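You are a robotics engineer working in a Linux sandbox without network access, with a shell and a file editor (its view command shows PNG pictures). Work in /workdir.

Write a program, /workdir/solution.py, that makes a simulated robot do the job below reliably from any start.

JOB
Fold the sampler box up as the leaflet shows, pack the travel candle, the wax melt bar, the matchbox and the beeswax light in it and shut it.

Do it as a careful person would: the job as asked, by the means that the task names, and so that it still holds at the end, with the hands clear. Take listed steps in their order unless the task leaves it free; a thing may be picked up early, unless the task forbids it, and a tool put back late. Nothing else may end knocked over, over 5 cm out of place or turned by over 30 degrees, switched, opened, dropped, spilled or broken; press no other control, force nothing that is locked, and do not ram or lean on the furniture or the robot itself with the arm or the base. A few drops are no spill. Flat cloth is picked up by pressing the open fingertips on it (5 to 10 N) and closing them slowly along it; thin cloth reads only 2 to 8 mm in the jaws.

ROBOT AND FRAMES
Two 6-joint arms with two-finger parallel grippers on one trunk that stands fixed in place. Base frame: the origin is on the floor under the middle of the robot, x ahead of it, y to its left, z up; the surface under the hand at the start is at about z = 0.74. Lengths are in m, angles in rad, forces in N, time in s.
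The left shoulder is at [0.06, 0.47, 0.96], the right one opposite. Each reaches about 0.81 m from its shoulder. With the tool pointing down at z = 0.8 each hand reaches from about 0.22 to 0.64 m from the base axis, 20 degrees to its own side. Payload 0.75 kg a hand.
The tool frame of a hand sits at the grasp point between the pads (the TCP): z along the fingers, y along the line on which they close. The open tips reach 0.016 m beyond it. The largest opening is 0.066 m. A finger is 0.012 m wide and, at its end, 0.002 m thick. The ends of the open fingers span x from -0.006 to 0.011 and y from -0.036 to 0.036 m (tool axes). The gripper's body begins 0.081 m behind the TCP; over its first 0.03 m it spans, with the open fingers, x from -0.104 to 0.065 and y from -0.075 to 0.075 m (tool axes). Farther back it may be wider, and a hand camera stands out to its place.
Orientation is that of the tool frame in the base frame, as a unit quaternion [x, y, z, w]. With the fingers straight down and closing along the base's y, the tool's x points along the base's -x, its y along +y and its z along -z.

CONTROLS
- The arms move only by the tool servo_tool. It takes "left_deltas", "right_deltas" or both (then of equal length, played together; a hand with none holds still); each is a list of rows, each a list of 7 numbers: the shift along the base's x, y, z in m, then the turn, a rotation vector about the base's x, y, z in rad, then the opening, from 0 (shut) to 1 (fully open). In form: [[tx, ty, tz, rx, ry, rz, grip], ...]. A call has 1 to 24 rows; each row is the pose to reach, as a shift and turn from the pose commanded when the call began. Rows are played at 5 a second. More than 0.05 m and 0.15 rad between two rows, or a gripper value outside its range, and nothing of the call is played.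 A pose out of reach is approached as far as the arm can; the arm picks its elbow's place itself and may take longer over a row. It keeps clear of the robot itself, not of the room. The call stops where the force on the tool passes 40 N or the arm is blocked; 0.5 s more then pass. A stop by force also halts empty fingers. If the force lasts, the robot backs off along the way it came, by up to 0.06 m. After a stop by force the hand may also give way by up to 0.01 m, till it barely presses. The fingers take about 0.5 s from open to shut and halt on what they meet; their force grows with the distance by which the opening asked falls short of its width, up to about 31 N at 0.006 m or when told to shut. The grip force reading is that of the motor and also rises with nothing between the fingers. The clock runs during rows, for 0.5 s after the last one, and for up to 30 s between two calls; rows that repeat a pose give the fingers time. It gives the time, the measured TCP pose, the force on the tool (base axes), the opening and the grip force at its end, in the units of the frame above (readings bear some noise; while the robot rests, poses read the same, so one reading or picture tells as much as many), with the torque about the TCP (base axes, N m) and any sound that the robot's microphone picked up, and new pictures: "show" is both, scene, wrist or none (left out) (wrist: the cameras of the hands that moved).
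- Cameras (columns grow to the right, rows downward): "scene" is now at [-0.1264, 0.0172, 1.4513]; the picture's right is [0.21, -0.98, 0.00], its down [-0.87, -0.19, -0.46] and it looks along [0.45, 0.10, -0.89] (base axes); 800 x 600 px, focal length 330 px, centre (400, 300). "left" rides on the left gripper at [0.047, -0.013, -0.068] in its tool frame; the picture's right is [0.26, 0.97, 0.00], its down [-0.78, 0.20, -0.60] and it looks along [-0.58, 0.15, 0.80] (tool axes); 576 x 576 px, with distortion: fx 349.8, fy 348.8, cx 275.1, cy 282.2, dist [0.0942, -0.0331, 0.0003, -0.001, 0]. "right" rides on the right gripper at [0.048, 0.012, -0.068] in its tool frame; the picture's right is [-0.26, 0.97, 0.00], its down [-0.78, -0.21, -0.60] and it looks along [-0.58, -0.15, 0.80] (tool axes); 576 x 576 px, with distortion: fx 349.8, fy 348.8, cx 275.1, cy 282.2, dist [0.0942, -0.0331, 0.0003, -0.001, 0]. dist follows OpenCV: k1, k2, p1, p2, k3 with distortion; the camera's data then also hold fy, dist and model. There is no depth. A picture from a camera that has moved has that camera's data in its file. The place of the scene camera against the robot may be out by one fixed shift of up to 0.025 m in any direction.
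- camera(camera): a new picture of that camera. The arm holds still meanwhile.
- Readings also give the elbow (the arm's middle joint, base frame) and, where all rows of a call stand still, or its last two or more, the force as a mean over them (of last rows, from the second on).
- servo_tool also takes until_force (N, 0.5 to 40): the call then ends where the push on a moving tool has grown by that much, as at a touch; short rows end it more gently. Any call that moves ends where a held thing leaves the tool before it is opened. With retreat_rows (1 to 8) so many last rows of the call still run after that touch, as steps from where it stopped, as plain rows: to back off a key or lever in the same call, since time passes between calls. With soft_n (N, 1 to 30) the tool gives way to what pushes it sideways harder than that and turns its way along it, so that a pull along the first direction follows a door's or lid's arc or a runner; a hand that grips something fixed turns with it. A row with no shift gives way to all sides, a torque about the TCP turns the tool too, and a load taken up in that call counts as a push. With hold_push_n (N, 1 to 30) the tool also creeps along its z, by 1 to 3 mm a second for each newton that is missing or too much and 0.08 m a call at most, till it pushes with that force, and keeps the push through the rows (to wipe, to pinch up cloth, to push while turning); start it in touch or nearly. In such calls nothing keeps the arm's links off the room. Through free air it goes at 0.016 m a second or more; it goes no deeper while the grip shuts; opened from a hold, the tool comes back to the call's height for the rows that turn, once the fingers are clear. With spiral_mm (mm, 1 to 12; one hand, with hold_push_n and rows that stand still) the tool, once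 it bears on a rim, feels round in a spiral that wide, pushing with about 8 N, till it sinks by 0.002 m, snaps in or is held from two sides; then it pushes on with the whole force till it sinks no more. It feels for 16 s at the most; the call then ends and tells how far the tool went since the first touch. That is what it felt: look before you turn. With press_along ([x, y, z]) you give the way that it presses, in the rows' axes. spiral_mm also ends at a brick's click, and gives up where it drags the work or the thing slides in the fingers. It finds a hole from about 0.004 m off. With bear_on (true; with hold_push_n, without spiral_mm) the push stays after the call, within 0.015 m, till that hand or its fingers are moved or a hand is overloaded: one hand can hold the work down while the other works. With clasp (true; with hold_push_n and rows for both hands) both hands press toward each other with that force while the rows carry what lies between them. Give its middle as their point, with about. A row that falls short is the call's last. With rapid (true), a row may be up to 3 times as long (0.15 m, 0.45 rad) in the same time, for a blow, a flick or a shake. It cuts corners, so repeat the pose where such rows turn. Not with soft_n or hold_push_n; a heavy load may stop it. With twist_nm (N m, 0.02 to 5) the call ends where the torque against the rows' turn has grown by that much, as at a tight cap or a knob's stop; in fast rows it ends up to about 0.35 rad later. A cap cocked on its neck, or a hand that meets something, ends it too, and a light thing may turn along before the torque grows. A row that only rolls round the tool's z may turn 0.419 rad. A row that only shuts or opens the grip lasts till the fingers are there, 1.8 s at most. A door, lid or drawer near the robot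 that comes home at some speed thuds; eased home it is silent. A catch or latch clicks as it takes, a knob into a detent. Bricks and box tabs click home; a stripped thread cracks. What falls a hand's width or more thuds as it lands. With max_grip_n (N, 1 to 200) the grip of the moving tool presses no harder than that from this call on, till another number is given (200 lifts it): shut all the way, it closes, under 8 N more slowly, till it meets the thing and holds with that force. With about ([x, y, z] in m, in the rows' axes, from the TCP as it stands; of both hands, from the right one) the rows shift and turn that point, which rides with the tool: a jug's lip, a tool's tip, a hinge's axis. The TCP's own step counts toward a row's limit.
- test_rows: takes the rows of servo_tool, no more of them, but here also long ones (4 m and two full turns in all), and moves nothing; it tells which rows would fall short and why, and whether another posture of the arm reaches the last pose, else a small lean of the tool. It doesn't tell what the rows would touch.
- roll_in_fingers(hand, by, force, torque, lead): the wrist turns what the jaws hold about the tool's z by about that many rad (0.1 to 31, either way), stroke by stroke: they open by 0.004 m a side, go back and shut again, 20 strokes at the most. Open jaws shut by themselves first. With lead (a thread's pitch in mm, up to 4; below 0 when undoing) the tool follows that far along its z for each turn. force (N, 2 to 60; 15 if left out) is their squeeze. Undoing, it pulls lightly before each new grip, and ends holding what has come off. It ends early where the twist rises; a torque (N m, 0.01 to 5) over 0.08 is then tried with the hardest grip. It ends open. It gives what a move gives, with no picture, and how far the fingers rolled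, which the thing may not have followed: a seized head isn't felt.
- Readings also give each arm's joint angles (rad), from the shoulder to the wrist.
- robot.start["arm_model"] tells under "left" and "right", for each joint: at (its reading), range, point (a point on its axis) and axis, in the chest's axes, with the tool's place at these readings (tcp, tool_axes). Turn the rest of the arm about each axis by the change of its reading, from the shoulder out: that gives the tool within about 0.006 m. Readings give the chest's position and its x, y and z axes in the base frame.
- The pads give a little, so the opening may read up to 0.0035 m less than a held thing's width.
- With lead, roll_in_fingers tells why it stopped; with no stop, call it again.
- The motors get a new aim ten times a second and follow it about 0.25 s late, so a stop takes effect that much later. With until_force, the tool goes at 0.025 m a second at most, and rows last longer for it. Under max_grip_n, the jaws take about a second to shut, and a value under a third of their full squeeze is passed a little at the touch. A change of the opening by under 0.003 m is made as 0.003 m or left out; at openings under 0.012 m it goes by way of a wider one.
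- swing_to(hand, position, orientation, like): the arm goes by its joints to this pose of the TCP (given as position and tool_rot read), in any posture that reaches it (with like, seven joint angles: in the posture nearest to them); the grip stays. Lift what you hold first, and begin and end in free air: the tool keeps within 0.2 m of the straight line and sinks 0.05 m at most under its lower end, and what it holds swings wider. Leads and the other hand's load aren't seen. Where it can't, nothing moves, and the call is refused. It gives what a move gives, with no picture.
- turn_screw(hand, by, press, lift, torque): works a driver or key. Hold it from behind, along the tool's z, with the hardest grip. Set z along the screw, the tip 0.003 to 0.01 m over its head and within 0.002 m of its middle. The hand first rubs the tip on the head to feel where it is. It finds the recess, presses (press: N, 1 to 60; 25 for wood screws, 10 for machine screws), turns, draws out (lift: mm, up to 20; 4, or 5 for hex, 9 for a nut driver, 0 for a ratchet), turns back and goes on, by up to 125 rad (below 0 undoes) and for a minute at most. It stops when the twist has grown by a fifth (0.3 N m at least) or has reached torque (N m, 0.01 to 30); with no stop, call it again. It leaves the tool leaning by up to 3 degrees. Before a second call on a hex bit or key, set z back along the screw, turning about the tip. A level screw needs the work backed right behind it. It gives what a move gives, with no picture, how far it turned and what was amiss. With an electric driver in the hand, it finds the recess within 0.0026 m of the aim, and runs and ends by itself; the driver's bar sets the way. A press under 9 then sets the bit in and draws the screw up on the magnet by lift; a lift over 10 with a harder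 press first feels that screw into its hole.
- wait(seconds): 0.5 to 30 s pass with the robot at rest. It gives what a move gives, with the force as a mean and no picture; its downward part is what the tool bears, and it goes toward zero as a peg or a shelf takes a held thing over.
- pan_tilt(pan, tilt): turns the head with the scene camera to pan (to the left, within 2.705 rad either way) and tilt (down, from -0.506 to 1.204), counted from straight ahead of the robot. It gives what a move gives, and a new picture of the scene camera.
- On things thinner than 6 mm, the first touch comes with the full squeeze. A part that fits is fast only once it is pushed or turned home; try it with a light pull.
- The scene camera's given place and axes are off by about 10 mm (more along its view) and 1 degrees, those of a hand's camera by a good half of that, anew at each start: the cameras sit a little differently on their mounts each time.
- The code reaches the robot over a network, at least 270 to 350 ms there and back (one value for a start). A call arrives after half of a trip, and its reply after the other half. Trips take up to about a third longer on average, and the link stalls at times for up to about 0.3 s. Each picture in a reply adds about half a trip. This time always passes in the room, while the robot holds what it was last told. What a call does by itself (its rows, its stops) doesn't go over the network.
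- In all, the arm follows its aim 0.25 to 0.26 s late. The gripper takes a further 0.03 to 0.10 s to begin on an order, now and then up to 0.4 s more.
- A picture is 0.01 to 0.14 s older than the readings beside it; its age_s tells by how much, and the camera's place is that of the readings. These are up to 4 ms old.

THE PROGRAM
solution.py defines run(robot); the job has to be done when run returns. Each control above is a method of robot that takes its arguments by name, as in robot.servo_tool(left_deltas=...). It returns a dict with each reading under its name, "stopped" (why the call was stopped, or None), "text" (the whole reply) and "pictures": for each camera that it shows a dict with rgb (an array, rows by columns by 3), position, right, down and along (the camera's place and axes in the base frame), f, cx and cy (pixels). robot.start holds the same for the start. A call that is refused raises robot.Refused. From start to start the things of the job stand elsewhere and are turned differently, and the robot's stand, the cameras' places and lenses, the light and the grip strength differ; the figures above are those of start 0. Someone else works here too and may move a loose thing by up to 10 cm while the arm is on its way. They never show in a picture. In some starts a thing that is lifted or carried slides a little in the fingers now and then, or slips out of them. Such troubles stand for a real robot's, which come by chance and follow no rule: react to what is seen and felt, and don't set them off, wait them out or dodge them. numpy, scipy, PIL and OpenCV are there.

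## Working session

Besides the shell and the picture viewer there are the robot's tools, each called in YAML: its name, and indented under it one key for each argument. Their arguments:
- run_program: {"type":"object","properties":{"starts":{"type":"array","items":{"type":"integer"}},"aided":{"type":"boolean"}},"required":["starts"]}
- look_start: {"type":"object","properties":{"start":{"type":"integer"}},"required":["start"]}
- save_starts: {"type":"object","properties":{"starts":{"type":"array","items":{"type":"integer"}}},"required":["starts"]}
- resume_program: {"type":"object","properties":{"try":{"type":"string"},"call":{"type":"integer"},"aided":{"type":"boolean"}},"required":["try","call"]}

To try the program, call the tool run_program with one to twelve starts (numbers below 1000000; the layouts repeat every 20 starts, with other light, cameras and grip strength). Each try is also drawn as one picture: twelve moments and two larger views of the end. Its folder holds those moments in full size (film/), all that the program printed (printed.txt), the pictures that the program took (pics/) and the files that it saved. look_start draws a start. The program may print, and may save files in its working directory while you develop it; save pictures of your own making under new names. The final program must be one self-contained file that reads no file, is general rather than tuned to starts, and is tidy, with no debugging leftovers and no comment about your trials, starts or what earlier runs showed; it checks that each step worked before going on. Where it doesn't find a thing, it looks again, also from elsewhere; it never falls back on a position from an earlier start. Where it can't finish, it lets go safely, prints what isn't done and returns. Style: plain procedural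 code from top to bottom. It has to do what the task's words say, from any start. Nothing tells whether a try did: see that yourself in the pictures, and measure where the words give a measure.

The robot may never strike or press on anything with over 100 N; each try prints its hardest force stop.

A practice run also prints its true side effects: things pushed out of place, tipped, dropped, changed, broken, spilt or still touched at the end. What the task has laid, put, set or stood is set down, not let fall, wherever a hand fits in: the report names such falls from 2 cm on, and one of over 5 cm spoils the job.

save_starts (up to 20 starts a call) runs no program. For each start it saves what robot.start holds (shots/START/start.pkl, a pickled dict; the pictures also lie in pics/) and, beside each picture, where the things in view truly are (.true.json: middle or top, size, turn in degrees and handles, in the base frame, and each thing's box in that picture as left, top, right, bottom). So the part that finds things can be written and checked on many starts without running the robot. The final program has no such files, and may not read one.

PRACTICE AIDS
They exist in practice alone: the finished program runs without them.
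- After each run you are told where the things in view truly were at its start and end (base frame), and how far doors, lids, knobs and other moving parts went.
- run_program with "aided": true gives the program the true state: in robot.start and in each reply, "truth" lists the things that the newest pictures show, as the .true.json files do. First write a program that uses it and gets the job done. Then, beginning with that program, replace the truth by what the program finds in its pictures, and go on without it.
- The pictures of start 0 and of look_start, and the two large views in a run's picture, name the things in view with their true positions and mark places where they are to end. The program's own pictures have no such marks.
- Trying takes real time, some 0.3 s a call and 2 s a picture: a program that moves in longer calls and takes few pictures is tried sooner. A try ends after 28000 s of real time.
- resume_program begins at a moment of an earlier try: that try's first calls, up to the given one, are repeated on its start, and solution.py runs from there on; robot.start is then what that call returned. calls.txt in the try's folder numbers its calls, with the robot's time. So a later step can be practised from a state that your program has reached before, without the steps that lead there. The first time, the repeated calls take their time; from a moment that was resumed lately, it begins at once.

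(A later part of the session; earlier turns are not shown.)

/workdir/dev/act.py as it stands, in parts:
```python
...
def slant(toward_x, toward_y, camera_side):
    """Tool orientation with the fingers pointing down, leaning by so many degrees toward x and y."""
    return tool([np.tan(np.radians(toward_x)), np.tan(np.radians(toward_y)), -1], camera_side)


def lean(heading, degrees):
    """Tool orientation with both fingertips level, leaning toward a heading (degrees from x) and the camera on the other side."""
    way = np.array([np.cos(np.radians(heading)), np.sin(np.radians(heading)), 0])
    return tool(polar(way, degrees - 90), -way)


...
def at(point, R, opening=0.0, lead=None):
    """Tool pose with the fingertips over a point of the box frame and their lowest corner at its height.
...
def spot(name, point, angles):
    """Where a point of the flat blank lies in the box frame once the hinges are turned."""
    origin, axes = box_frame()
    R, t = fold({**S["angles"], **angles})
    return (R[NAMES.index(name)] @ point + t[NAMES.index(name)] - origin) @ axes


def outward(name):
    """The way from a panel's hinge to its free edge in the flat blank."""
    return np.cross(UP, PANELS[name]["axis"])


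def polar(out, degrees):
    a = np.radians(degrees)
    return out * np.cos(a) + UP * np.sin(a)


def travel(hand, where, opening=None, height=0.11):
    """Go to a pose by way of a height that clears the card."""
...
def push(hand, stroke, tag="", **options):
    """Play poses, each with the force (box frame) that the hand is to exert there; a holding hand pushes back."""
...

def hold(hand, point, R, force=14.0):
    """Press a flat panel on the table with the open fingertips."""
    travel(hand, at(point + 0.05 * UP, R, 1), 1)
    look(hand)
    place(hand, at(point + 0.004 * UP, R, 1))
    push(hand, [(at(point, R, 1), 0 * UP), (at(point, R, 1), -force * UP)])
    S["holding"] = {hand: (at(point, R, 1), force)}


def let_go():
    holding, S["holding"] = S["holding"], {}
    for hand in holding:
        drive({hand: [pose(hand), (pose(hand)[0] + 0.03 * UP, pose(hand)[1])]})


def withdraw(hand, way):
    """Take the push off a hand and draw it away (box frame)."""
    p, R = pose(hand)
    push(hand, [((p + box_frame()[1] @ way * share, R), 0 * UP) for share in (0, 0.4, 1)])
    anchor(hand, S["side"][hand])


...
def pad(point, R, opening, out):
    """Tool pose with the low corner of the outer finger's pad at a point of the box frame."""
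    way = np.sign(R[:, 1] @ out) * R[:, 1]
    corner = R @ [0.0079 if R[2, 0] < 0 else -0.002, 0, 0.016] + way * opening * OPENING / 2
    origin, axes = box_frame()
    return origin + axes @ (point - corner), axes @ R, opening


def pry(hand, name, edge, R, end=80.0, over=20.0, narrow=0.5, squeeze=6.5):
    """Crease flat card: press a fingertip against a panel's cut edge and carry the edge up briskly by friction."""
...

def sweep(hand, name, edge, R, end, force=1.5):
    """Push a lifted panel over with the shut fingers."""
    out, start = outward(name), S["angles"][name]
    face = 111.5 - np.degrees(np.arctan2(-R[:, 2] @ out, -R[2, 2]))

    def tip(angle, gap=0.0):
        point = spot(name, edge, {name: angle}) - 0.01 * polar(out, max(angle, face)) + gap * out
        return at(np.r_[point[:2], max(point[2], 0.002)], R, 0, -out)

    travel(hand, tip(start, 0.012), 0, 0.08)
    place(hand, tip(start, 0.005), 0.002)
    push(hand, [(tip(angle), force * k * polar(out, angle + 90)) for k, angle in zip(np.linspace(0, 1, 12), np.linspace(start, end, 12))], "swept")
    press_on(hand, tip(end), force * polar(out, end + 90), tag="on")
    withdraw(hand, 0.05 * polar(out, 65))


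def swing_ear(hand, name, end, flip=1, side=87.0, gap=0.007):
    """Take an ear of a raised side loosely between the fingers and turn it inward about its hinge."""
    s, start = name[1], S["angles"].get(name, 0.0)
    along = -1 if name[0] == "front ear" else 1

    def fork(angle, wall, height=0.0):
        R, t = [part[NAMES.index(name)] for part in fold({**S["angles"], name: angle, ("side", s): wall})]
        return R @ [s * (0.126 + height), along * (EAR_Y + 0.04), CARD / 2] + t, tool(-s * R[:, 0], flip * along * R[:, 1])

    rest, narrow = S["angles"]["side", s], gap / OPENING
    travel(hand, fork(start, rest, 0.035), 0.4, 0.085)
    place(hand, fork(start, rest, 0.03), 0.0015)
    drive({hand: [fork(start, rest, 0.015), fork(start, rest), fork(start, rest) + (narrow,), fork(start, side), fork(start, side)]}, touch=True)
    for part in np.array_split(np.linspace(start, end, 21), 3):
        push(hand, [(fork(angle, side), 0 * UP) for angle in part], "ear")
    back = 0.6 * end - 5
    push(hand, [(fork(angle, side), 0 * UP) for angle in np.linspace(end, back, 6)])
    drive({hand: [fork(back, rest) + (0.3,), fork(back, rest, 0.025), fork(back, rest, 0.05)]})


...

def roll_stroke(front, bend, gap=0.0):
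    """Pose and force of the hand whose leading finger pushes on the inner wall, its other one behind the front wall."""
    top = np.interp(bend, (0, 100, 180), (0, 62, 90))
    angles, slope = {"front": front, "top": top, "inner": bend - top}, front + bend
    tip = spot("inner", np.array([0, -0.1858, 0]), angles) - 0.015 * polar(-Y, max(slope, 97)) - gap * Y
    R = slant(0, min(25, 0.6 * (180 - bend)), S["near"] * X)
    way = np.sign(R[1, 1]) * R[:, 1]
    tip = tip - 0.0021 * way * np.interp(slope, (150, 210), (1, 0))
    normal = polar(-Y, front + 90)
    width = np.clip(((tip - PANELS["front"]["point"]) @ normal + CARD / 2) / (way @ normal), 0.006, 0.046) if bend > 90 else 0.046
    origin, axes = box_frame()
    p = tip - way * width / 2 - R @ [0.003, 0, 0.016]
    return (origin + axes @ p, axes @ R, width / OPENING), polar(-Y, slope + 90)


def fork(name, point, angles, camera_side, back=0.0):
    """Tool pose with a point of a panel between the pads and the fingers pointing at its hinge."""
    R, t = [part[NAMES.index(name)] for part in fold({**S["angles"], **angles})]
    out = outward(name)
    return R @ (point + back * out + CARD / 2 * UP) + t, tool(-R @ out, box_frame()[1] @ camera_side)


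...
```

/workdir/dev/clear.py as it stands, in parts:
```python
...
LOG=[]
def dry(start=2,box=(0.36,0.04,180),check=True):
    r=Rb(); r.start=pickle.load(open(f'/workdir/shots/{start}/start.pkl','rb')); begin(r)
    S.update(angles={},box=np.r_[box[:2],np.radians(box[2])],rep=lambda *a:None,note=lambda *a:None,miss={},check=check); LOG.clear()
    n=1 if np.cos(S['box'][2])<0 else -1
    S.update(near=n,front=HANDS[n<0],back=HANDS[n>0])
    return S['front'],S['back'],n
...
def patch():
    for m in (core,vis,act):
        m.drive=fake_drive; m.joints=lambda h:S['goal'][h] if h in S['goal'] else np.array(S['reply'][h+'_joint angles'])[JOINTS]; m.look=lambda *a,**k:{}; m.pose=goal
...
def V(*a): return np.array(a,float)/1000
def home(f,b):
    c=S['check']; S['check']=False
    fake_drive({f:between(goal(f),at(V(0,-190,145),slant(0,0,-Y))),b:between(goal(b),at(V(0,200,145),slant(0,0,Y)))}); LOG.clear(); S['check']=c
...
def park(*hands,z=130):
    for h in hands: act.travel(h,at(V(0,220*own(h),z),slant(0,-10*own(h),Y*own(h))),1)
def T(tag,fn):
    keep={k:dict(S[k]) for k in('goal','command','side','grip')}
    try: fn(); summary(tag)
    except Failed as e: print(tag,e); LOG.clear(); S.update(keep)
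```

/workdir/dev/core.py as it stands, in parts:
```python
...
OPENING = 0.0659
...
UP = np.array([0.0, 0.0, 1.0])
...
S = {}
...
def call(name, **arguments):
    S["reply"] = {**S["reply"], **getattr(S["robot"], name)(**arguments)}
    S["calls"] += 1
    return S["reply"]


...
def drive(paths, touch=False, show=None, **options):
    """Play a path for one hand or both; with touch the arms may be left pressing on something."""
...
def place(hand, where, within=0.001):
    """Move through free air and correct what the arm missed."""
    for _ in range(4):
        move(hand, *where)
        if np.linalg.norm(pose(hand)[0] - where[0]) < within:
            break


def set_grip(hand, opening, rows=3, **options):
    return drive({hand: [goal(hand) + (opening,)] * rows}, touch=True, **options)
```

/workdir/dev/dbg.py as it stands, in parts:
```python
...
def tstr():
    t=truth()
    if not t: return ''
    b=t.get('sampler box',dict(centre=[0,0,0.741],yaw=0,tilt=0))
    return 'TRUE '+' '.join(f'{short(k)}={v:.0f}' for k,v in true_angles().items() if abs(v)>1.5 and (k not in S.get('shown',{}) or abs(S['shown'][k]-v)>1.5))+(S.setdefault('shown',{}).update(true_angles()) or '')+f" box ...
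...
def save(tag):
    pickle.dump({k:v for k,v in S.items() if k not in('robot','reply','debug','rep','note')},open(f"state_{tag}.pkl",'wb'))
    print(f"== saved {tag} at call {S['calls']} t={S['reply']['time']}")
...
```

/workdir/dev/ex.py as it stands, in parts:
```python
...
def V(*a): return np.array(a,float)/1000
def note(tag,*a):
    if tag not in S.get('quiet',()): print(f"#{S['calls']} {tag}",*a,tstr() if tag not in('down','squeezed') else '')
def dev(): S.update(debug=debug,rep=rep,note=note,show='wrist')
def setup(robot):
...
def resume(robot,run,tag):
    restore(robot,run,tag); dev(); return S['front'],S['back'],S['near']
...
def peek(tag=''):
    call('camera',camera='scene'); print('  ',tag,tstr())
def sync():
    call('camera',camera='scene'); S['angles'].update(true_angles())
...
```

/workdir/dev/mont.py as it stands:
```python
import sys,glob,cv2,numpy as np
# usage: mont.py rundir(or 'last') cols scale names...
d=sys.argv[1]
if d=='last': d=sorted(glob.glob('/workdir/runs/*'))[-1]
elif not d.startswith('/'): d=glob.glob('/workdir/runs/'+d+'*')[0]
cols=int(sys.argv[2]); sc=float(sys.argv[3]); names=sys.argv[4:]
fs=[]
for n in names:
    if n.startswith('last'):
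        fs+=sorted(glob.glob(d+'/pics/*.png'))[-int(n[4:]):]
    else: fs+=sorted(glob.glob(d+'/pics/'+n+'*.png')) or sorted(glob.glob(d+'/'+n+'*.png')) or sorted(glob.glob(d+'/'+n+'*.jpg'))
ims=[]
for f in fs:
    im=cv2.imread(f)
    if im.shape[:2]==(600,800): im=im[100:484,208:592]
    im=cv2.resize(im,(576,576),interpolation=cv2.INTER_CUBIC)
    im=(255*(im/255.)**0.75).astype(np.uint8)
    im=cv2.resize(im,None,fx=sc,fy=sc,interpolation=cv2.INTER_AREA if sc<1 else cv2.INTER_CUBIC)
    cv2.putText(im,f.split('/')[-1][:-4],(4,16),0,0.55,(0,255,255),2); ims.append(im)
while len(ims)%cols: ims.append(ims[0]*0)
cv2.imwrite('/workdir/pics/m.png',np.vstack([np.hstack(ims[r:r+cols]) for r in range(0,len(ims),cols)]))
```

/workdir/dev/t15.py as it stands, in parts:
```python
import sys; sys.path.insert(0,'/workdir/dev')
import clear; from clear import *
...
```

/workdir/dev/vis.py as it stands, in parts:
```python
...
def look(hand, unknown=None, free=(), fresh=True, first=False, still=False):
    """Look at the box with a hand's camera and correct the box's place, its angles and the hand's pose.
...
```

```bash
cd /workdir; python3 - <<'EOF'
s=open('dev/act.py').read()
a=s.index('def hold(hand'); b=s.index('def let_go')
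s=s[:a]+'''def hold(hand, point, R, force=14.0, opening=1.0):
    """Press a flat panel on the table with the fingertips."""
    travel(hand, at(point + 0.06 * UP, R, opening), opening)
    look(hand)
    place(hand, at(point + 0.004 * UP, R, opening))
    push(hand, [(at(point, R, opening), 0 * UP), (at(point, R, opening), -force * UP)])
    S["holding"] = {hand: (at(point, R, opening), force)}


'''+s[b:]
a=s.index('def roll_stroke'); b=s.index('def fork(name')
s=s[:a]+'''def roll(hand):
    """Raise the front wall with one finger, then bring the inner wall down over the ears with the other."""
    start, side = S["angles"]["front"], S["near"] * X

    def behind(front, gap=0.0):
        point = spot("top", np.array([0, -0.1376, 0]), {"front": front}) - np.interp(front, (40, 80), (0.011, 0.008)) * polar(-Y, max(front, 50))
        return pad(point - gap * Y, slant(0, 40, side), 1, -Y)

    def astride(lean_by, width, y, z):
        return pad(np.array([0, y, z]) / 1000, slant(0, lean_by, side), width / 1000 / OPENING, -Y)

    travel(hand, behind(start, 0.015)[:2], 1)
    place(hand, behind(start, 0.008)[:2], 0.002)
    push(hand, [(behind(front), 1.2 * k * Y) for k, front in zip(np.linspace(0, 1, 10), np.linspace(start, 80, 10))], "raised")
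    for keys in ([(40, 50, -90, 48), (40, 38, -89, 47)], [(35, 35, -87, 41), (25, 33, -86, 37)], [(15, 30, -85, 35), (7, 25, -84.5, 33)],
                 [(0, 18, -84, 30), (0, 13, -83.5, 27)], [(0, 9, -83, 24), (0, 7, -83, 21), (0, 7, -83, 21)]):
        push(hand, [(astride(*key), 0 * UP) for key in keys], "roll")


'''+s[b:]
open('dev/act.py','w').write(s)
EOF
cat > dev/t16.py <<'EOF'
import sys; sys.path.insert(0,'/workdir/dev')
import clear; from clear import *
clear.patch(); from act import *; import act
act.press_on=lambda *a,**k:None
for hy,hl,op in ((45,36,0.45),(50,40,0.45),(55,35,0.4)):
    f,b,n=dry(2,(0.384,0.0,179)); home(f,b); park(b); LOG.clear()
    S['angles']={('side',n):74,('side',-n):74,**{(e+' ear',s):75 for e in('front','back') for s in(1,-1)}}
    T(f'hold {hy} {hl}',lambda:hold(b,V(0,hy,2.8),lean(-90,hl),14,op))
    T('pry',lambda:pry(f,'inner',V(0,-185.8,0),slant(0,8,X*n)))
    S['angles']['inner']=37
    T('sweep',lambda:sweep(f,'inner',V(0,-185.8,0),slant(0,8,X*n),155))
    S['angles']['inner']=89
    T('pry',lambda:pry(f,'front',V(0,-137.6,0),slant(0,8,X*n),60,0,1))
    S['angles']['front']=27
    T('roll',lambda:roll(f))
EOF
python3 dev/t16.py
```

```text
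hold 45 36 | card r=20(('back ear', -1)) table r=24(cam)
pry | card r=19(('back ear', -1)) table r=24(cam)
sweep | card r=20(('back ear', -1)) table r=24(cam)
pry | card r=19(('back ear', -1)) hands=29(rail/d405) table r=24(cam)
roll | card r=20(('back ear', -1)) hands=26(rail/d405) table r=24(cam)
hold 50 40 | card r=15(lid) table r=17(cam)
pry | card r=15(lid) table r=17(cam)
sweep | card r=15(lid) table r=17(cam)
pry | card r=15(lid) table r=17(cam)
roll | card r=15(lid) table r=17(cam)
hold 55 35 | table r=27(cam)
pry | table r=27(cam)
sweep | table r=27(cam)
pry | table r=27(cam)
roll | table r=27(cam)
```

```bash
cd /workdir; cat > solution.py <<'EOF'
import sys; sys.path.insert(0,'/workdir/dev')
from ex import *
@guarded
def run(robot):
    f,b,n=resume(robot,'047','b'); S['quiet']=('down','in'); sync()
    let_go(); hold(b,V(0,50,2.8),lean(-90,35),12,0.42); sync(); look(f,free=['front','inner']); sync(); save('a')
    roll(f); save('b'); peek('rolled'); print(S['reply']['text'][-300:])
EOF
```

```text
(no output)
```

resume_program:
  try: "047_start2"
  call: 339
  aided: true

```text
start 2: the program ran to its end; ended at 636 s after 21 calls; force stops 0; side effects: sampler is still touched; sampler inner is still touched; sampler left back ear is still touched; picture: runs/048_start2/film.png
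truly, at the start (base frame, m): sampler box middle [0.409, 0.002, 0.741], turned -174.0 degrees; travel candle middle [0.472, -0.392, 0.75], turned -117.0 degrees; sampler box inside top [0.409, 0.0, 0.743], turned -174.0 degrees; wax melt bar middle [0.298, -0.356, 0.749], turned -61.0 degrees; matchbox middle [0.671, -0.171, 0.748], turned 128.0 degrees; beeswax light middle [0.515, 0.232, 0.749], turned 166.0 degrees; sampler box right side middle [0.299, -0.009, 0.741], turned to 0.0 degrees (shut 90.0, open 0.0); sampler box front wall middle [0.398, 0.108, 0.741], turned to -0.0 degrees (shut 90.0, open 0.0); sampler box right front ear middle [0.288, 0.098, 0.741], turned to -0.0 degrees (shut 90.0, open 0.0); sampler box right lid wing middle [0.33, -0.218, 0.741], turned to 0.0 degrees (shut 90.0, open 0.0); sampler box wall top middle [0.396, 0.135, 0.741], turned to -0.0 degrees (shut 90.0, open 0.0); sampler box lid middle [0.43, -0.204, 0.741], turned to 0.0 degrees (shut 90.0, open 0.0); sampler box inner wall middle [0.393, 0.163, 0.741], turned to 0.0 degrees (shut 90.0, open 0.0); sampler box right back ear middle [0.31, -0.114, 0.741], turned to 0.0 degrees (shut 90.0, open 0.0); sampler box back wall middle [0.42, -0.104, 0.741], turned to -0.0 degrees (shut 90.0, open 0.0); sampler box lid flap middle [0.44, -0.3, 0.741], turned to 0.0 degrees (shut 90.0, open 0.0)
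truly, at the end (base frame, m): sampler box middle [0.383, -0.01, 0.741], turned 178.0 degrees; travel candle middle [0.472, -0.392, 0.75], turned -117.0 degrees; sampler box inside top [0.383, -0.012, 0.743], turned 178.0 degrees; wax melt bar middle [0.365, -0.427, 0.749], turned -88.0 degrees; matchbox middle [0.671, -0.171, 0.748], turned 128.0 degrees; beeswax light middle [0.419, 0.42, 0.749], turned 166.0 degrees; sampler box wall top middle [0.385, 0.067, 0.794], turned to 4.6 degrees (shut 90.0, open 0.0); sampler box inner wall middle [0.384, 0.042, 0.798], turned to 78.6 degrees (shut 90.0, open 0.0); sampler box front wall middle [0.385, 0.069, 0.766], turned to 94.9 degrees (shut 90.0, open 0.0); sampler box back wall middle [0.38, -0.116, 0.742], turned to 0.1 degrees (shut 90.0, open 0.0); sampler box left back ear middle [0.447, -0.098, 0.771], turned to 72.7 degrees (shut 90.0, open 0.0); sampler box right back ear middle [0.314, -0.093, 0.772], turned to 75.6 degrees (shut 90.0, open 0.0); sampler box left front ear middle [0.451, 0.055, 0.772], turned to 112.7 degrees (shut 90.0, open 0.0); sampler box right front ear middle [0.319, 0.058, 0.772], turned to 113.9 degrees (shut 90.0, open 0.0); sampler box left side middle [0.475, -0.013, 0.765], turned to 76.4 degrees (shut 90.0, open 0.0); sampler box right side middle [0.291, -0.007, 0.765], turned to 76.2 degrees (shut 90.0, open 0.0)
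truly, parts that move: sampler box right side turns from 90 (shut) to 0 (open) degrees: 0 at the start, 0 to 76.3 on the way, 76.2 at the end; sampler box front wall turns from 90 (shut) to 0 (open) degrees: -0 at the start, -0.2 to 95.5 on the way, 94.9 at the end; sampler box right front ear turns from 90 (shut) to 0 (open) degrees: -0 at the start, -0 to 118.4 on the way, 113.9 at the end; sampler box right lid wing turns from 90 (shut) to 0 (open) degrees: 0 at the start, 0 to 0 on the way, 0 at the end; sampler box wall top turns from 90 (shut) to 0 (open) degrees: -0 at the start, -0.1 to 7.5 on the way, 4.6 at the end; sampler box lid turns from 90 (shut) to 0 (open) degrees: 0 at the start, -0.3 to 0 on the way, -0.2 at the end; sampler box inner wall turns from 90 (shut) to 0 (open) degrees: 0 at the start, 0 to 155.4 on the way, 78.6 at the end; sampler box right back ear turns from 90 (shut) to 0 (open) degrees: 0 at the start, 0 to 75.6 on the way, 75.6 at the end
#343 look r 0.96 rot=(0.2 -0.0 -0.0) d=(1.5 -0.3 -0.6)  TRUE  box=(384 -6 0) 178
#350 look l 0.86 rot=(0.0 -0.0 -0.4) d=(1.5 2.8 -0.1) front=24[0, 0] inner=92[46, 66] TRUE  box=(383 -8 0) 178
== saved a at call 351 t=612.5
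#354 raised l tip=(4.9 -67.6 68.2) miss=(-1.7 -4.6 -2.8) F=(6 -6 1) w=66.0  TRUE front=73 inner=85 fear+=83 fear-=83 box=(382 -9 0) 178
#355 roll l tip=(4.8 -73.5 60.3) miss=(-0.2 0.9 1.0) F=(0 -2 9) w=38.1  TRUE front=78 inner=81 fear+=85 fear-=85 box=(382 -9 0) 178
#356 roll l tip=(3.7 -64.3 55.7) miss=(-1.1 6.4 11.7) F=(8 -6 11) w=33.3  TRUE front=90 inner=78 fear+=102 fear-=102 box=(382 -10 0) 178
#357 roll l tip=(2.7 -61.6 56.6) miss=(-2.0 9.8 22.0) F=(8 -5 18) w=27.9  TRUE front=95 top=2 side+=75 fear+=111 side-=75 fear-=111 box=(382 -10 0) 178
#358 roll l tip=(-0.2 -65.2 57.0) miss=(-4.7 11.0 30.0) F=(4 -0 26) w=16.3  TRUE top=4 box=(382 -10 0) 178
#359 roll l tip=(-0.6 -68.0 56.9) miss=(-5.1 10.7 35.9) F=(4 -2 40) w=6.1  TRUE top=8 inner=76 fear+=118 fear-=114 box=(383 -10 0) 178
== saved b at call 359 t=634.6
   rolled TRUE top=5 inner=78 fear+=114 box=(383 -10 0) 178
taken
== saved z at call 360 t=634.6
```

```bash
cd /workdir; python3 dev/mont.py last 3 0.8 354_left 355_left 356_left 358_left 355_right 358_right
```

```text
Traceback (most recent call last):
  File "/workdir/dev/mont.py", line 21, in <module>
    cv2.imwrite('/workdir/pics/m.png',np.vstack([np.hstack(ims[r:r+cols]) for r in range(0,len(ims),cols)]))
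                                      ~~~~~~~~~^^^^^^^^^^^^^^^^^^^^^^^^^^^^^^^^^^^^^^^^^^^^^^^^^^^^^^^^^^^^
ValueError: need at least one array to concatenate
```

View /workdir/pics/m.png

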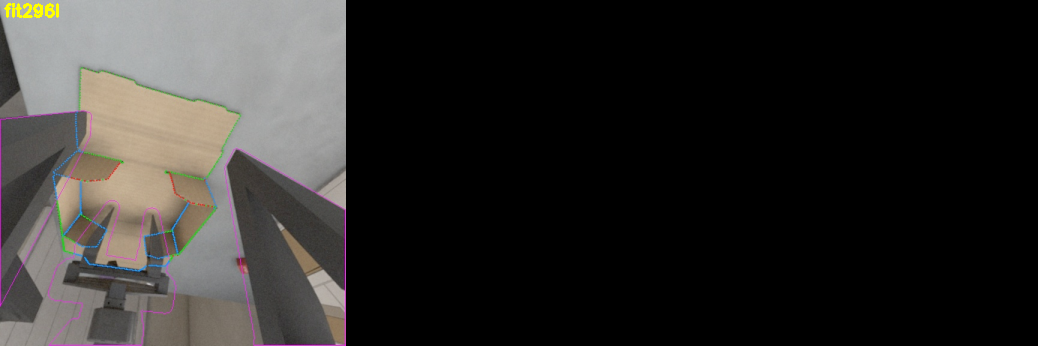

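```bash
cd /workdir; ls runs/048*/pics/*.png | xargs -n1 basename | tr '\n' ' '; python3 dev/mont.py last 4 0.6 last13
```

```text
401_left.png 402_scene.png 405_right.png 411_scene.png 412_left.png 413_scene.png 416_left.png 416_right.png 417_left.png 417_right.png 418_left.png 418_right.png 419_left.png 419_right.png 420_left.png 420_right.png 421_left.png 421_right.png 422_scene.png 
```

View /workdir/pics/m.png

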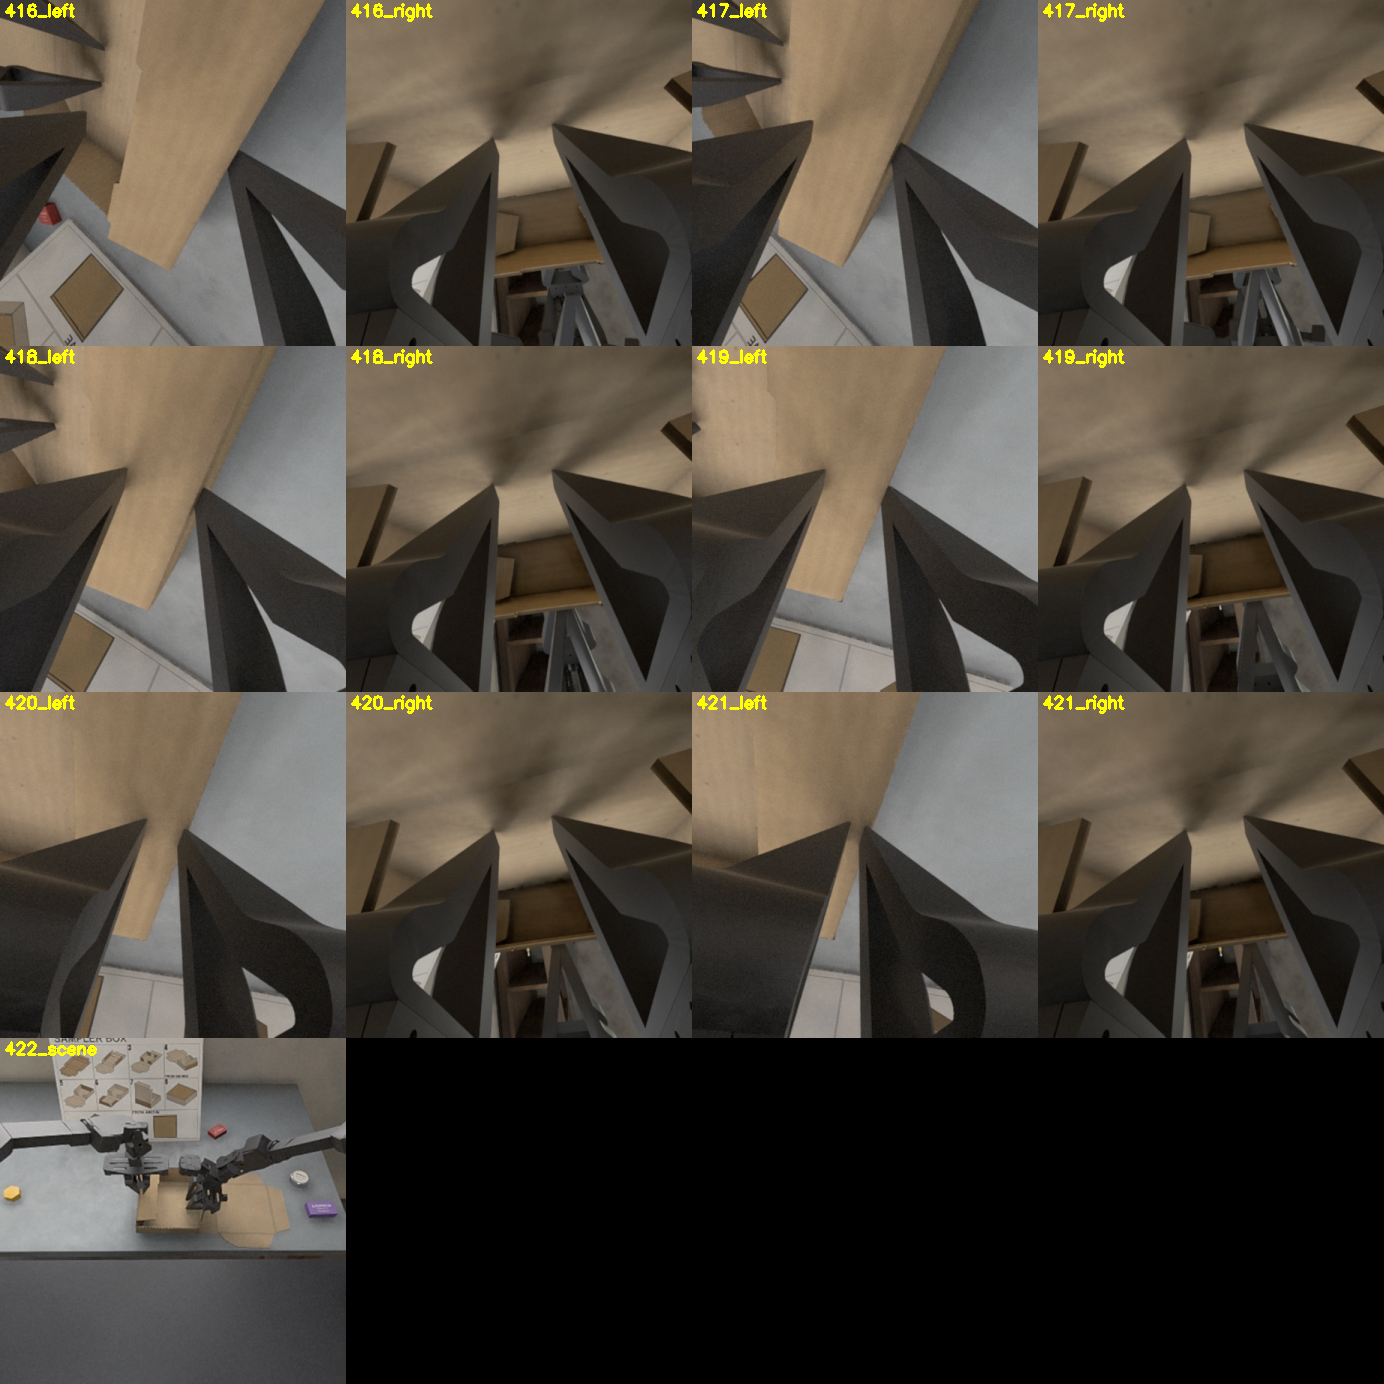

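```bash
cd /workdir; cat runs/032*/printed.txt | cut -c1-200 | tail -22; cat > solution.py <<'EOF'
import sys; sys.path.insert(0,'/workdir/dev')
from ex import *
import act
@guarded
def run(robot):
    f,b,n=resume(robot,'032','a'); S['quiet']=('down','in'); sync()
    print(S['holding'].keys()); let_go(); park(f,b); sync()
    s=n; name=('side',s)
    hold(f,V(-45*s,-5,2.8),lean(92,26),12)
    travel(b,at(V(105*s,100,80),slant(-8*s,-18,Y)),1); look(b,free=[name]); sync()
    old=act.press_on
    for secs,extra in ((30,0),(0,6),(90,3)):
        def po(hand,where,force,rounds=2,tag=''):
            for k in range(2 if extra>4 else 1): push(hand,[(where,force-(k+1)*extra*UP)]*2,'on')
            for k in range(secs//30): call('wait',seconds=30)
            peek('held')
        act.press_on=po
        sweep(b,name,V(136*s,25,0),slant(-8*s,-18,Y),140); sync(); print(secs,extra,S['angles'][name])
        call('wait',seconds=20); sync(); print('later',S['angles'][name])
EOF
```

```text
#147 on l tip=(-58.9 -11.4 33.2) miss=(-4.1 0.6 9.3) F=(-3 0 7) w=0.0  TRUE side+=77 side-=137 fear-=-4 bear-=-4 box=(418 70 0) -180
#147 on r tip=(28.7 35.0 8.1) miss=(-2.7 -16.9 35.5) F=(3 4 24) w=65.6  
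#148 on l tip=(-58.3 -11.3 32.1) miss=(-3.0 1.2 8.7) F=(-4 1 7) w=0.0  TRUE side+=77 side-=138 fear-=-8 bear-=-8 box=(418 70 0) -180
#148 on r tip=(28.7 34.9 8.1) miss=(-4.5 -15.9 35.5) F=(-2 -3 24) w=65.6  
   sides TRUE  box=(418 70 0) -180
== saved a at call 154 t=272.2
#156 look r 0.96 rot=(0.2 -0.4 -0.7) d=(-0.6 0.3 -3.1)  TRUE side-=77 box=(418 70 0) -180
#163 ear l tip=(-68.8 -52.6 37.4) miss=(-2.1 -3.3 2.7) F=(5 -6 1) w=0.0  TRUE side-=119 box=(415 69 1) -179
#163 ear r tip=(0.8 153.4 4.5) miss=(-10.3 -9.6 24.1) F=(-8 -7 20) w=64.9  
#164 on l tip=(-66.0 -49.9 35.6) miss=(-4.1 -5.0 2.0) F=(-4 -1 2) w=0.0  TRUE side-=124 box=(415 69 1) -179
#164 on r tip=(1.0 153.5 4.5) miss=(-9.2 -8.2 22.9) F=(-8 -5 21) w=64.9  
   ear TRUE side-=77 box=(414 69 1) -179
stopped: stopped in row 17 (left hand): the force on the tool passed its limit at 40 N (the readings are from after the stop); the commanded pose is now the measured one
#170 ear l tip=(52.3 -74.2 33.8) miss=(3.8 0.2 0.4) F=(-1 -1 1) w=0.0  TRUE front=-9 top=4 back=2 side+=112 fear+=24 bear+=-2 box=(435 53 4) 176 tilt=2
#170 ear r tip=(-5.7 166.4 4.5) miss=(-8.2 -10.4 23.8) F=(1 2 7) w=65.6  
#171 on l tip=(69.0 -57.3 30.5) miss=(-7.3 -16.5 -4.5) F=(7 -24 9) w=0.0  TRUE front=-4 inner=2 side+=111 fear+=13 box=(427 41 2) -179 tilt=1
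#171 on r tip=(-8.8 165.5 4.8) miss=(-13.2 3.8 20.4) F=(-0 12 19) w=65.6  
#172 on l tip=(77.4 -46.2 31.7) miss=(0.9 -10.6 -6.6) F=(7 -14 1) w=0.0  TRUE front=-5 back=2 side+=114 fear+=13 box=(421 35 3) -176 tilt=2
#172 on r tip=(-9.5 162.0 4.8) miss=(-18.0 6.1 19.2) F=(-0 12 15) w=66.0  
   ear TRUE side+=77 fear+=10 box=(429 35 1) 180
== saved b at call 179 t=319.1
== saved z at call 179 t=319.1
```

resume_program:
  try: "032_start2"
  call: 154
  aided: true

```text
start 2: the program ran to its end; ended at 523 s after 51 calls; force stops 0; side effects: sampler is still touched; picture: runs/049_start2/film.png
truly, at the start (base frame, m): sampler box middle [0.409, 0.002, 0.741], turned -174.0 degrees; travel candle middle [0.472, -0.392, 0.75], turned -117.0 degrees; sampler box inside top [0.409, 0.0, 0.743], turned -174.0 degrees; wax melt bar middle [0.298, -0.356, 0.749], turned -61.0 degrees; matchbox middle [0.671, -0.171, 0.748], turned 128.0 degrees; beeswax light middle [0.515, 0.232, 0.749], turned 166.0 degrees; sampler box right side middle [0.299, -0.009, 0.741], turned to 0.0 degrees (shut 90.0, open 0.0); sampler box front wall middle [0.398, 0.108, 0.741], turned to -0.0 degrees (shut 90.0, open 0.0); sampler box right front ear middle [0.288, 0.098, 0.741], turned to -0.0 degrees (shut 90.0, open 0.0); sampler box right lid wing middle [0.33, -0.218, 0.741], turned to 0.0 degrees (shut 90.0, open 0.0); sampler box wall top middle [0.396, 0.135, 0.741], turned to -0.0 degrees (shut 90.0, open 0.0); sampler box lid middle [0.43, -0.204, 0.741], turned to 0.0 degrees (shut 90.0, open 0.0); sampler box inner wall middle [0.393, 0.163, 0.741], turned to 0.0 degrees (shut 90.0, open 0.0); sampler box right back ear middle [0.31, -0.114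, 0.741], turned to 0.0 degrees (shut 90.0, open 0.0); sampler box back wall middle [0.42, -0.104, 0.741], turned to -0.0 degrees (shut 90.0, open 0.0); sampler box lid flap middle [0.44, -0.3, 0.741], turned to 0.0 degrees (shut 90.0, open 0.0)
truly, at the end (base frame, m): sampler box middle [0.416, 0.074, 0.741], turned -180.0 degrees; travel candle middle [0.472, -0.392, 0.75], turned -117.0 degrees; sampler box inside top [0.416, 0.072, 0.743], turned -180.0 degrees; wax melt bar middle [0.298, -0.356, 0.749], turned -61.0 degrees; matchbox middle [0.671, -0.171, 0.748], turned 128.0 degrees; beeswax light middle [0.419, 0.42, 0.749], turned 166.0 degrees; sampler box left side middle [0.511, 0.074, 0.765], turned to 70.8 degrees (shut 90.0, open 0.0); sampler box right side middle [0.327, 0.074, 0.766], turned to 84.2 degrees (shut 90.0, open 0.0); sampler box right back ear middle [0.325, -0.032, 0.766], turned to -5.6 degrees (shut 90.0, open 0.0); sampler box front wall middle [0.416, 0.18, 0.742], turned to 0.1 degrees (shut 90.0, open 0.0); sampler box left front ear middle [0.511, 0.181, 0.765], turned to -0.8 degrees (shut 90.0, open 0.0); sampler box back wall middle [0.416, -0.032, 0.741], turned to 0.1 degrees (shut 90.0, open 0.0); sampler box left back ear middle [0.511, -0.032, 0.764], turned to -0.8 degrees (shut 90.0, open 0.0); sampler box wall top middle [0.416, 0.208, 0.742], turned to -0.1 degrees (shut 90.0, open 0.0); sampler box right front ear middle [0.324, 0.181, 0.766], turned to -5.6 degrees (shut 90.0, open 0.0); sampler box inner wall middle [0.416, 0.235, 0.742], turned to 0.1 degrees (shut 90.0, open 0.0)
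truly, parts that move: sampler box right side turns from 90 (shut) to 0 (open) degrees: 0 at the start, 0 to 143.1 on the way, 84.2 at the end; sampler box front wall turns from 90 (shut) to 0 (open) degrees: -0 at the start, -0.2 to 0.6 on the way, 0.1 at the end; sampler box right front ear turns from 90 (shut) to 0 (open) degrees: -0 at the start, -18.6 to 0.1 on the way, -5.6 at the end; sampler box right lid wing turns from 90 (shut) to 0 (open) degrees: 0 at the start, 0 to 0.2 on the way, 0.2 at the end; sampler box wall top turns from 90 (shut) to 0 (open) degrees: -0 at the start, -0.1 to -0 on the way, -0.1 at the end; sampler box lid turns from 90 (shut) to 0 (open) degrees: 0 at the start, -0.2 to 0 on the way, -0 at the end; sampler box inner wall turns from 90 (shut) to 0 (open) degrees: 0 at the start, 0 to 0.2 on the way, 0.1 at the end; sampler box right back ear turns from 90 (shut) to 0 (open) degrees: 0 at the start, -18.6 to 0.1 on the way, -5.6 at the end
dict_keys([])
#160 look l 0.94 rot=(-0.5 0.0 -0.2) d=(0.2 -1.8 -0.8)  TRUE side+=77 side-=77 box=(418 70 0) -180
#167 look r 0.69 rot=(0.2 -0.1 -0.7) d=(2.9 -1.0 -3.7) side+=77[0, 0] TRUE side-=71 box=(419 71 0) -180
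#172 swept r tip=(59.1 20.1 31.3) miss=(3.8 -3.5 3.6) F=(8 7 5) w=0.0  TRUE side+=135 box=(418 72 0) -180
#173 on r tip=(58.8 20.0 30.9) miss=(3.5 -3.6 3.2) F=(7 7 3) w=0.0  TRUE  box=(418 72 0) -180
   held TRUE side+=138 fear+=-6 bear+=-6 box=(418 73 0) -180
30 0 81.9
later 81.9
#185 swept r tip=(60.0 21.0 30.2) miss=(4.5 -2.6 2.5) F=(9 11 6) w=0.0  TRUE fear+=-3 bear+=-3 box=(417 73 0) 180
#186 on r tip=(60.9 22.7 27.1) miss=(2.0 -7.2 12.5) F=(4 1 11) w=0.0  TRUE side+=139 fear+=-9 bear+=-9 box=(417 73 0) 180
#187 on r tip=(61.9 24.3 23.4) miss=(-0.7 -12.2 21.8) F=(1 -7 15) w=0.0  TRUE side+=142 fear+=-16 bear+=-16 box=(417 73 0) 180
   held TRUE fear+=-19 bear+=-19 box=(417 73 0) 180
0 6 84.2
later 84.2
#196 swept r tip=(60.8 21.6 31.4) miss=(5.5 -1.9 3.7) F=(6 6 3) w=0.0  TRUE side+=135 fear+=-5 bear+=-5 box=(417 74 0) -180
#197 on r tip=(61.6 23.3 28.2) miss=(4.4 -3.4 7.0) F=(4 2 7) w=0.0  TRUE side+=138 fear+=-8 bear+=-8 box=(417 74 0) -180
   held TRUE side+=141 fear+=-15 bear+=-15 box=(416 74 0) -180
90 3 84.2
later 84.2
== saved z at call 205 t=522.1
```

```bash
cd /workdir; python3 - <<'EOF'
s=open('dev/act.py').read()
a=s.index('def sweep(hand'); b=s.index('def swing_ear')
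s=s[:a]+'''def sweep(hand, name, edge, R, end, press=2.0, dwell=6.0):
    """Push a lifted panel over with the shut fingers and keep it there till the crease has set."""
    out, start = outward(name), S["angles"][name]
    face = 111.5 - np.degrees(np.arctan2(-R[:, 2] @ out, -R[2, 2]))

    def tip(angle, gap=0.0):
        point = spot(name, edge, {name: angle}) - 0.01 * polar(out, max(angle, face)) + gap * out
        return at(np.r_[point[:2], max(point[2], 0.002)], R, 0, -out)

    travel(hand, tip(start, 0.012), 0, 0.08)
    place(hand, tip(start, 0.005), 0.002)
    stroke = [(tip(angle), 1.5 * k * polar(out, angle + 90)) for k, angle in zip(np.linspace(0, 1, 12), np.linspace(start, end, 12))]
    push(hand, stroke + [(tip(end), stroke[-1][1] - k * press * UP) for k in (0.3, 0.6, 1)], "swept")
    call("wait", seconds=dwell)
    S["note"]("dwelt")
    push(hand, [(tip(end), 0 * UP), (tip(end - 15), 0 * UP)])
    withdraw(hand, 0.06 * polar(out, 55))


'''+s[b:]
s=s.replace('''def swing_ear(hand, name, end, flip=1, side=87.0, gap=0.007):''','''def swing_ear(hand, name, end, flip=1, side=89.0, gap=0.0, dwell=3.0):''')
s=s.replace('''fork(start, side), fork(start, side)]}, touch=True)''','''fork(start, side), fork(start, side)]}, touch=True, max_grip_n=10)''')
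s=s.replace('''    back = 0.6 * end - 5
''','''    call("wait", seconds=dwell)
    back = 0.6 * end - 2
''')
s=s.replace('''drive({hand: [fork(back, rest) + (0.3,), fork(back, rest, 0.025), fork(back, rest, 0.05)]})''','''drive({hand: [fork(back, side) + (0.3,)] * 3 + [fork(back, side, 0.025), fork(back, side, 0.05)]}, max_grip_n=200)''')
open('dev/act.py','w').write(s)
s=open('dev/ex.py').read()
s=s.replace("def note(tag,*a):\n","def note(tag,*a):\n    if tag=='dwelt' and tag not in S.get('quiet',()): call('camera',camera='scene')\n")
open('dev/ex.py','w').write(s)
EOF
cat > solution.py <<'EOF'
import sys; sys.path.insert(0,'/workdir/dev')
from ex import *
@guarded
def run(robot):
    f,b,n=resume(robot,'049','z'); S['quiet']=('down','in'); sync()
    s=n; name=('side',s)
    for press,dwell in ((18,4),(24,4)):
        sweep(b,name,V(136*s,25,0),slant(-8*s,-18,Y),143,press,dwell); sync(); print(press,dwell,S['angles'][name],tstr())
    park(b); let_go(); park(f); sync(); s=-n; name=('side',s)
    hold(b,V(30*n,40,2.8),lean(-80,28),10); peek('held')
    travel(f,at(V(105*s,-90,80),slant(-8*s,25,-Y)),1); look(f,free=[name]); sync()
    for press,dwell in ((22,0.5),(22,3),(22,10)):
        sweep(f,name,V(136*s,-15,0),slant(0,25,-Y),143,press,dwell); sync(); print(press,dwell,S['angles'][name],tstr())
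    park(f); let_go(); park(b); sync(); print(S['angles']); save('a')
EOF
```

```text
(no output)
```

resume_program:
  try: "049_start2"
  call: 205
  aided: true

```text
start 2: the program ran to its end; ended at 644 s after 63 calls; force stops 0; side effects: none; picture: runs/050_start2/film.png
truly, at the start (base frame, m): sampler box middle [0.409, 0.002, 0.741], turned -174.0 degrees; travel candle middle [0.472, -0.392, 0.75], turned -117.0 degrees; sampler box inside top [0.409, 0.0, 0.743], turned -174.0 degrees; wax melt bar middle [0.298, -0.356, 0.749], turned -61.0 degrees; matchbox middle [0.671, -0.171, 0.748], turned 128.0 degrees; beeswax light middle [0.515, 0.232, 0.749], turned 166.0 degrees; sampler box right side middle [0.299, -0.009, 0.741], turned to 0.0 degrees (shut 90.0, open 0.0); sampler box front wall middle [0.398, 0.108, 0.741], turned to -0.0 degrees (shut 90.0, open 0.0); sampler box right front ear middle [0.288, 0.098, 0.741], turned to -0.0 degrees (shut 90.0, open 0.0); sampler box right lid wing middle [0.33, -0.218, 0.741], turned to 0.0 degrees (shut 90.0, open 0.0); sampler box wall top middle [0.396, 0.135, 0.741], turned to -0.0 degrees (shut 90.0, open 0.0); sampler box lid middle [0.43, -0.204, 0.741], turned to 0.0 degrees (shut 90.0, open 0.0); sampler box inner wall middle [0.393, 0.163, 0.741], turned to 0.0 degrees (shut 90.0, open 0.0); sampler box right back ear middle [0.31, -0.114, 0.741], turned to 0.0 degrees (shut 90.0, open 0.0); sampler box back wall middle [0.42, -0.104, 0.741], turned to -0.0 degrees (shut 90.0, open 0.0); sampler box lid flap middle [0.44, -0.3, 0.741], turned to 0.0 degrees (shut 90.0, open 0.0)
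truly, at the end (base frame, m): sampler box middle [0.413, 0.074, 0.741], turned -178.0 degrees; travel candle middle [0.472, -0.392, 0.75], turned -117.0 degrees; sampler box inside top [0.413, 0.072, 0.743], turned -178.0 degrees; wax melt bar middle [0.298, -0.356, 0.749], turned -61.0 degrees; matchbox middle [0.671, -0.171, 0.748], turned 128.0 degrees; beeswax light middle [0.419, 0.42, 0.749], turned 166.0 degrees; sampler box lid middle [0.419, -0.133, 0.742], turned to -0.2 degrees (shut 90.0, open 0.0); sampler box inner wall middle [0.408, 0.235, 0.742], turned to 0.1 degrees (shut 90.0, open 0.0); sampler box lid flap middle [0.422, -0.23, 0.742], turned to 0.2 degrees (shut 90.0, open 0.0); sampler box wall top middle [0.409, 0.208, 0.742], turned to -0.1 degrees (shut 90.0, open 0.0); sampler box right lid wing middle [0.319, -0.14, 0.742], turned to 0.1 degrees (shut 90.0, open 0.0); sampler box left lid wing middle [0.52, -0.134, 0.742], turned to 0.2 degrees (shut 90.0, open 0.0); sampler box front wall middle [0.41, 0.18, 0.742], turned to 0.1 degrees (shut 90.0, open 0.0); sampler box back wall middle [0.416, -0.032, 0.742], turned to 0.1 degrees (shut 90.0, open 0.0); sampler box left front ear middle [0.514, 0.176, 0.768], turned to -45.2 degrees (shut 90.0, open 0.0); sampler box right back ear middle [0.314, -0.029, 0.767], turned to -39.6 degrees (shut 90.0, open 0.0)
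truly, parts that move: sampler box right side turns from 90 (shut) to 0 (open) degrees: 0 at the start, 0 to 159.6 on the way, 94.1 at the end; sampler box front wall turns from 90 (shut) to 0 (open) degrees: -0 at the start, -0 to 0.2 on the way, 0.1 at the end; sampler box right front ear turns from 90 (shut) to 0 (open) degrees: -0 at the start, -74 to -0 on the way, -39.6 at the end; sampler box right lid wing turns from 90 (shut) to 0 (open) degrees: 0 at the start, 0 to 0.2 on the way, 0.1 at the end; sampler box wall top turns from 90 (shut) to 0 (open) degrees: -0 at the start, -0.1 to -0 on the way, -0.1 at the end; sampler box lid turns from 90 (shut) to 0 (open) degrees: 0 at the start, -0.2 to 0 on the way, -0.2 at the end; sampler box inner wall turns from 90 (shut) to 0 (open) degrees: 0 at the start, 0 to 0.2 on the way, 0.1 at the end; sampler box right back ear turns from 90 (shut) to 0 (open) degrees: 0 at the start, -74 to 0 on the way, -39.6 at the end
#209 swept r tip=(62.9 25.3 22.8) miss=(-2.4 -17.8 35.5) F=(1 -7 19) w=0.0  TRUE side+=144 fear+=-20 bear+=-20 box=(416 74 0) -180
#211 dwelt TRUE side+=149 fear+=-38 bear+=-38 box=(416 74 0) -180
18 4 88.5 TRUE side+=88 fear+=-17 bear+=-17 box=(416 74 0) -180
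#217 swept r tip=(64.9 29.0 18.5) miss=(-4.3 -21.4 43.7) F=(-0 -8 23) w=0.0  TRUE side+=148 fear+=-33 bear+=-33 box=(416 74 0) -180
#219 dwelt TRUE side+=160 fear+=-74 bear+=-74 box=(416 74 0) -180
24 4 94.4 TRUE side+=94 fear+=-40 bear+=-40 box=(416 74 0) -180
#228 look r 0.86 rot=(0.1 -0.2 1.3) d=(0.5 -0.6 0.6)  TRUE  box=(416 74 0) -180
   held TRUE  box=(416 73 0) -180
#236 look l 0.95 rot=(0.3 0.0 -0.4) d=(0.0 0.1 -0.3) side-=70[50, 52] TRUE  box=(416 73 0) -180
#241 swept l tip=(-57.1 -20.5 24.7) miss=(-16.9 16.3 43.8) F=(-10 10 21) w=0.0  TRUE side-=145 fear-=-21 box=(415 72 0) -179
#243 dwelt TRUE side-=160 fear-=-76 box=(414 72 0) -179
22 0.5 89.6 TRUE side-=90 fear-=-38 box=(414 72 0) -179
#250 swept l tip=(-52.9 -17.4 15.8) miss=(-13.1 19.5 34.9) F=(-6 10 19) w=0.0  TRUE side-=160 fear-=-75 bear-=-75 box=(414 72 0) -179
#252 dwelt TRUE bear-=-79 box=(414 73 0) -179
22 3 95.4 TRUE side-=95 fear-=-44 bear-=-44 box=(414 73 0) -179
#259 swept l tip=(-50.3 -15.3 15.7) miss=(-10.5 21.5 34.8) F=(-14 17 22) w=0.0  TRUE side-=161 fear-=-79 bear-=-79 box=(414 73 0) -179
#261 dwelt TRUE  box=(413 74 0) -178
22 10 96.7 TRUE side-=97 fear-=-45 bear-=-45 box=(413 74 0) -178
{('side', 1): 94.1, 'front': 0.1, 'top': -0.1, 'inner': 0.1, 'back': 0.1, ('front ear', 1): -39.6, ('back ear', 1): -39.6, ('side', -1): 96.7, ('front ear', -1): -45.2, ('back ear', -1): -45.2, 'lid': -0.2, 'flap': 0.2, ('wing', 1): 0.1, ('wing', -1): 0.2}
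== saved a at call 268 t=643.1
== saved z at call 268 t=643.1
```

```bash
cd /workdir; cat >> dev/act.py <<'EOF'


def carry(hand, name, point, camera_side, target):
    """Grip a standing wall from above and slide the box to a place on the table."""
    def grip(back=0.0):
        return fork(name, point, {}, camera_side, back)

    travel(hand, grip(0.045), 0.5)
    place(hand, grip(0.036), 0.0015)
    drive({hand: [grip(0.02), grip(0.01), grip()]})
    set_grip(hand, 0, 5, max_grip_n=20)
    start, path = S["box"].copy(), []
    change = np.r_[target[:2] - start[:2], (target[2] - start[2] + np.pi) % (2 * np.pi) - np.pi]
    for k in np.linspace(0, 1, 3 + int(np.abs(change * [1, 1, 0.2]).max() / 0.012))[1:]:
        S["box"] = start + k * change
        path.append(grip())
    drive({hand: path})
    drive({hand: [grip() + (0.5,)] * 3 + [grip(0.025), grip(0.05)]}, max_grip_n=200)
EOF
cat > dev/t16.py <<'EOF'
import sys; sys.path.insert(0,'/workdir/dev')
import clear; from clear import *
clear.patch(); from act import *; import act
act.call=lambda *a,**k:None
for start in (2,1):
 for e0 in (-20,-45):
  for box,which in (((0.415,0.075),'front'),((0.415,-0.02),'back'),((0.415,-0.035),'back'),((0.384,0.0),'back'),((0.384,0.0),'front')):
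    m=1 if start==2 else -1
    f,b,n=dry(start,(box[0],box[1]*m,180 if m>0 else 0),check=False); home(f,b); park(f,b); LOG.clear()
    S['angles']={('side',n):88,('side',-n):88,**{(e+' ear',s):e0 for e in('front','back') for s in(1,-1)}}
    h=f if which=='front' else b
    for s in (n,-n):
        T(f'{start} {e0} {box} {which} {"near" if s==n else "far"}',lambda:swing_ear(h,(which+' ear',s),130))
EOF
python3 dev/t16.py
```

```text
2 -20 (0.415, 0.075) front near | 
2 -20 (0.415, 0.075) front far | 
2 -20 (0.415, -0.02) back near | 
2 -20 (0.415, -0.02) back far | 
2 -20 (0.415, -0.035) back near | 
2 -20 (0.415, -0.035) back far | 
2 -20 (0.384, 0.0) back near | railx r=207
2 -20 (0.384, 0.0) back far | 
2 -20 (0.384, 0.0) front near | railx l=207
2 -20 (0.384, 0.0) front far | 
2 -45 (0.415, 0.075) front near | 
2 -45 (0.415, 0.075) front far | 
2 -45 (0.415, -0.02) back near | 
2 -45 (0.415, -0.02) back far | reach r=15
2 -45 (0.415, -0.035) back near | 
2 -45 (0.415, -0.035) back far | reach r=24
2 -45 (0.384, 0.0) back near | railx r=209
2 -45 (0.384, 0.0) back far | reach r=27
2 -45 (0.384, 0.0) front near | railx l=209
2 -45 (0.384, 0.0) front far | reach l=27
1 -20 (0.415, 0.075) front near | 
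1 -20 (0.415, 0.075) front far | 
1 -20 (0.415, -0.02) back near | 
1 -20 (0.415, -0.02) back far | 
1 -20 (0.415, -0.035) back near | 
1 -20 (0.415, -0.035) back far | 
1 -20 (0.384, 0.0) back near | railx l=207
1 -20 (0.384, 0.0) back far | 
1 -20 (0.384, 0.0) front near | railx r=207
1 -20 (0.384, 0.0) front far | 
1 -45 (0.415, 0.075) front near | 
1 -45 (0.415, 0.075) front far | 
1 -45 (0.415, -0.02) back near | 
1 -45 (0.415, -0.02) back far | reach l=15
1 -45 (0.415, -0.035) back near | 
1 -45 (0.415, -0.035) back far | reach l=23
1 -45 (0.384, 0.0) back near | railx l=209
1 -45 (0.384, 0.0) back far | reach l=27
1 -45 (0.384, 0.0) front near | railx r=209
1 -45 (0.384, 0.0) front far | reach r=27
```

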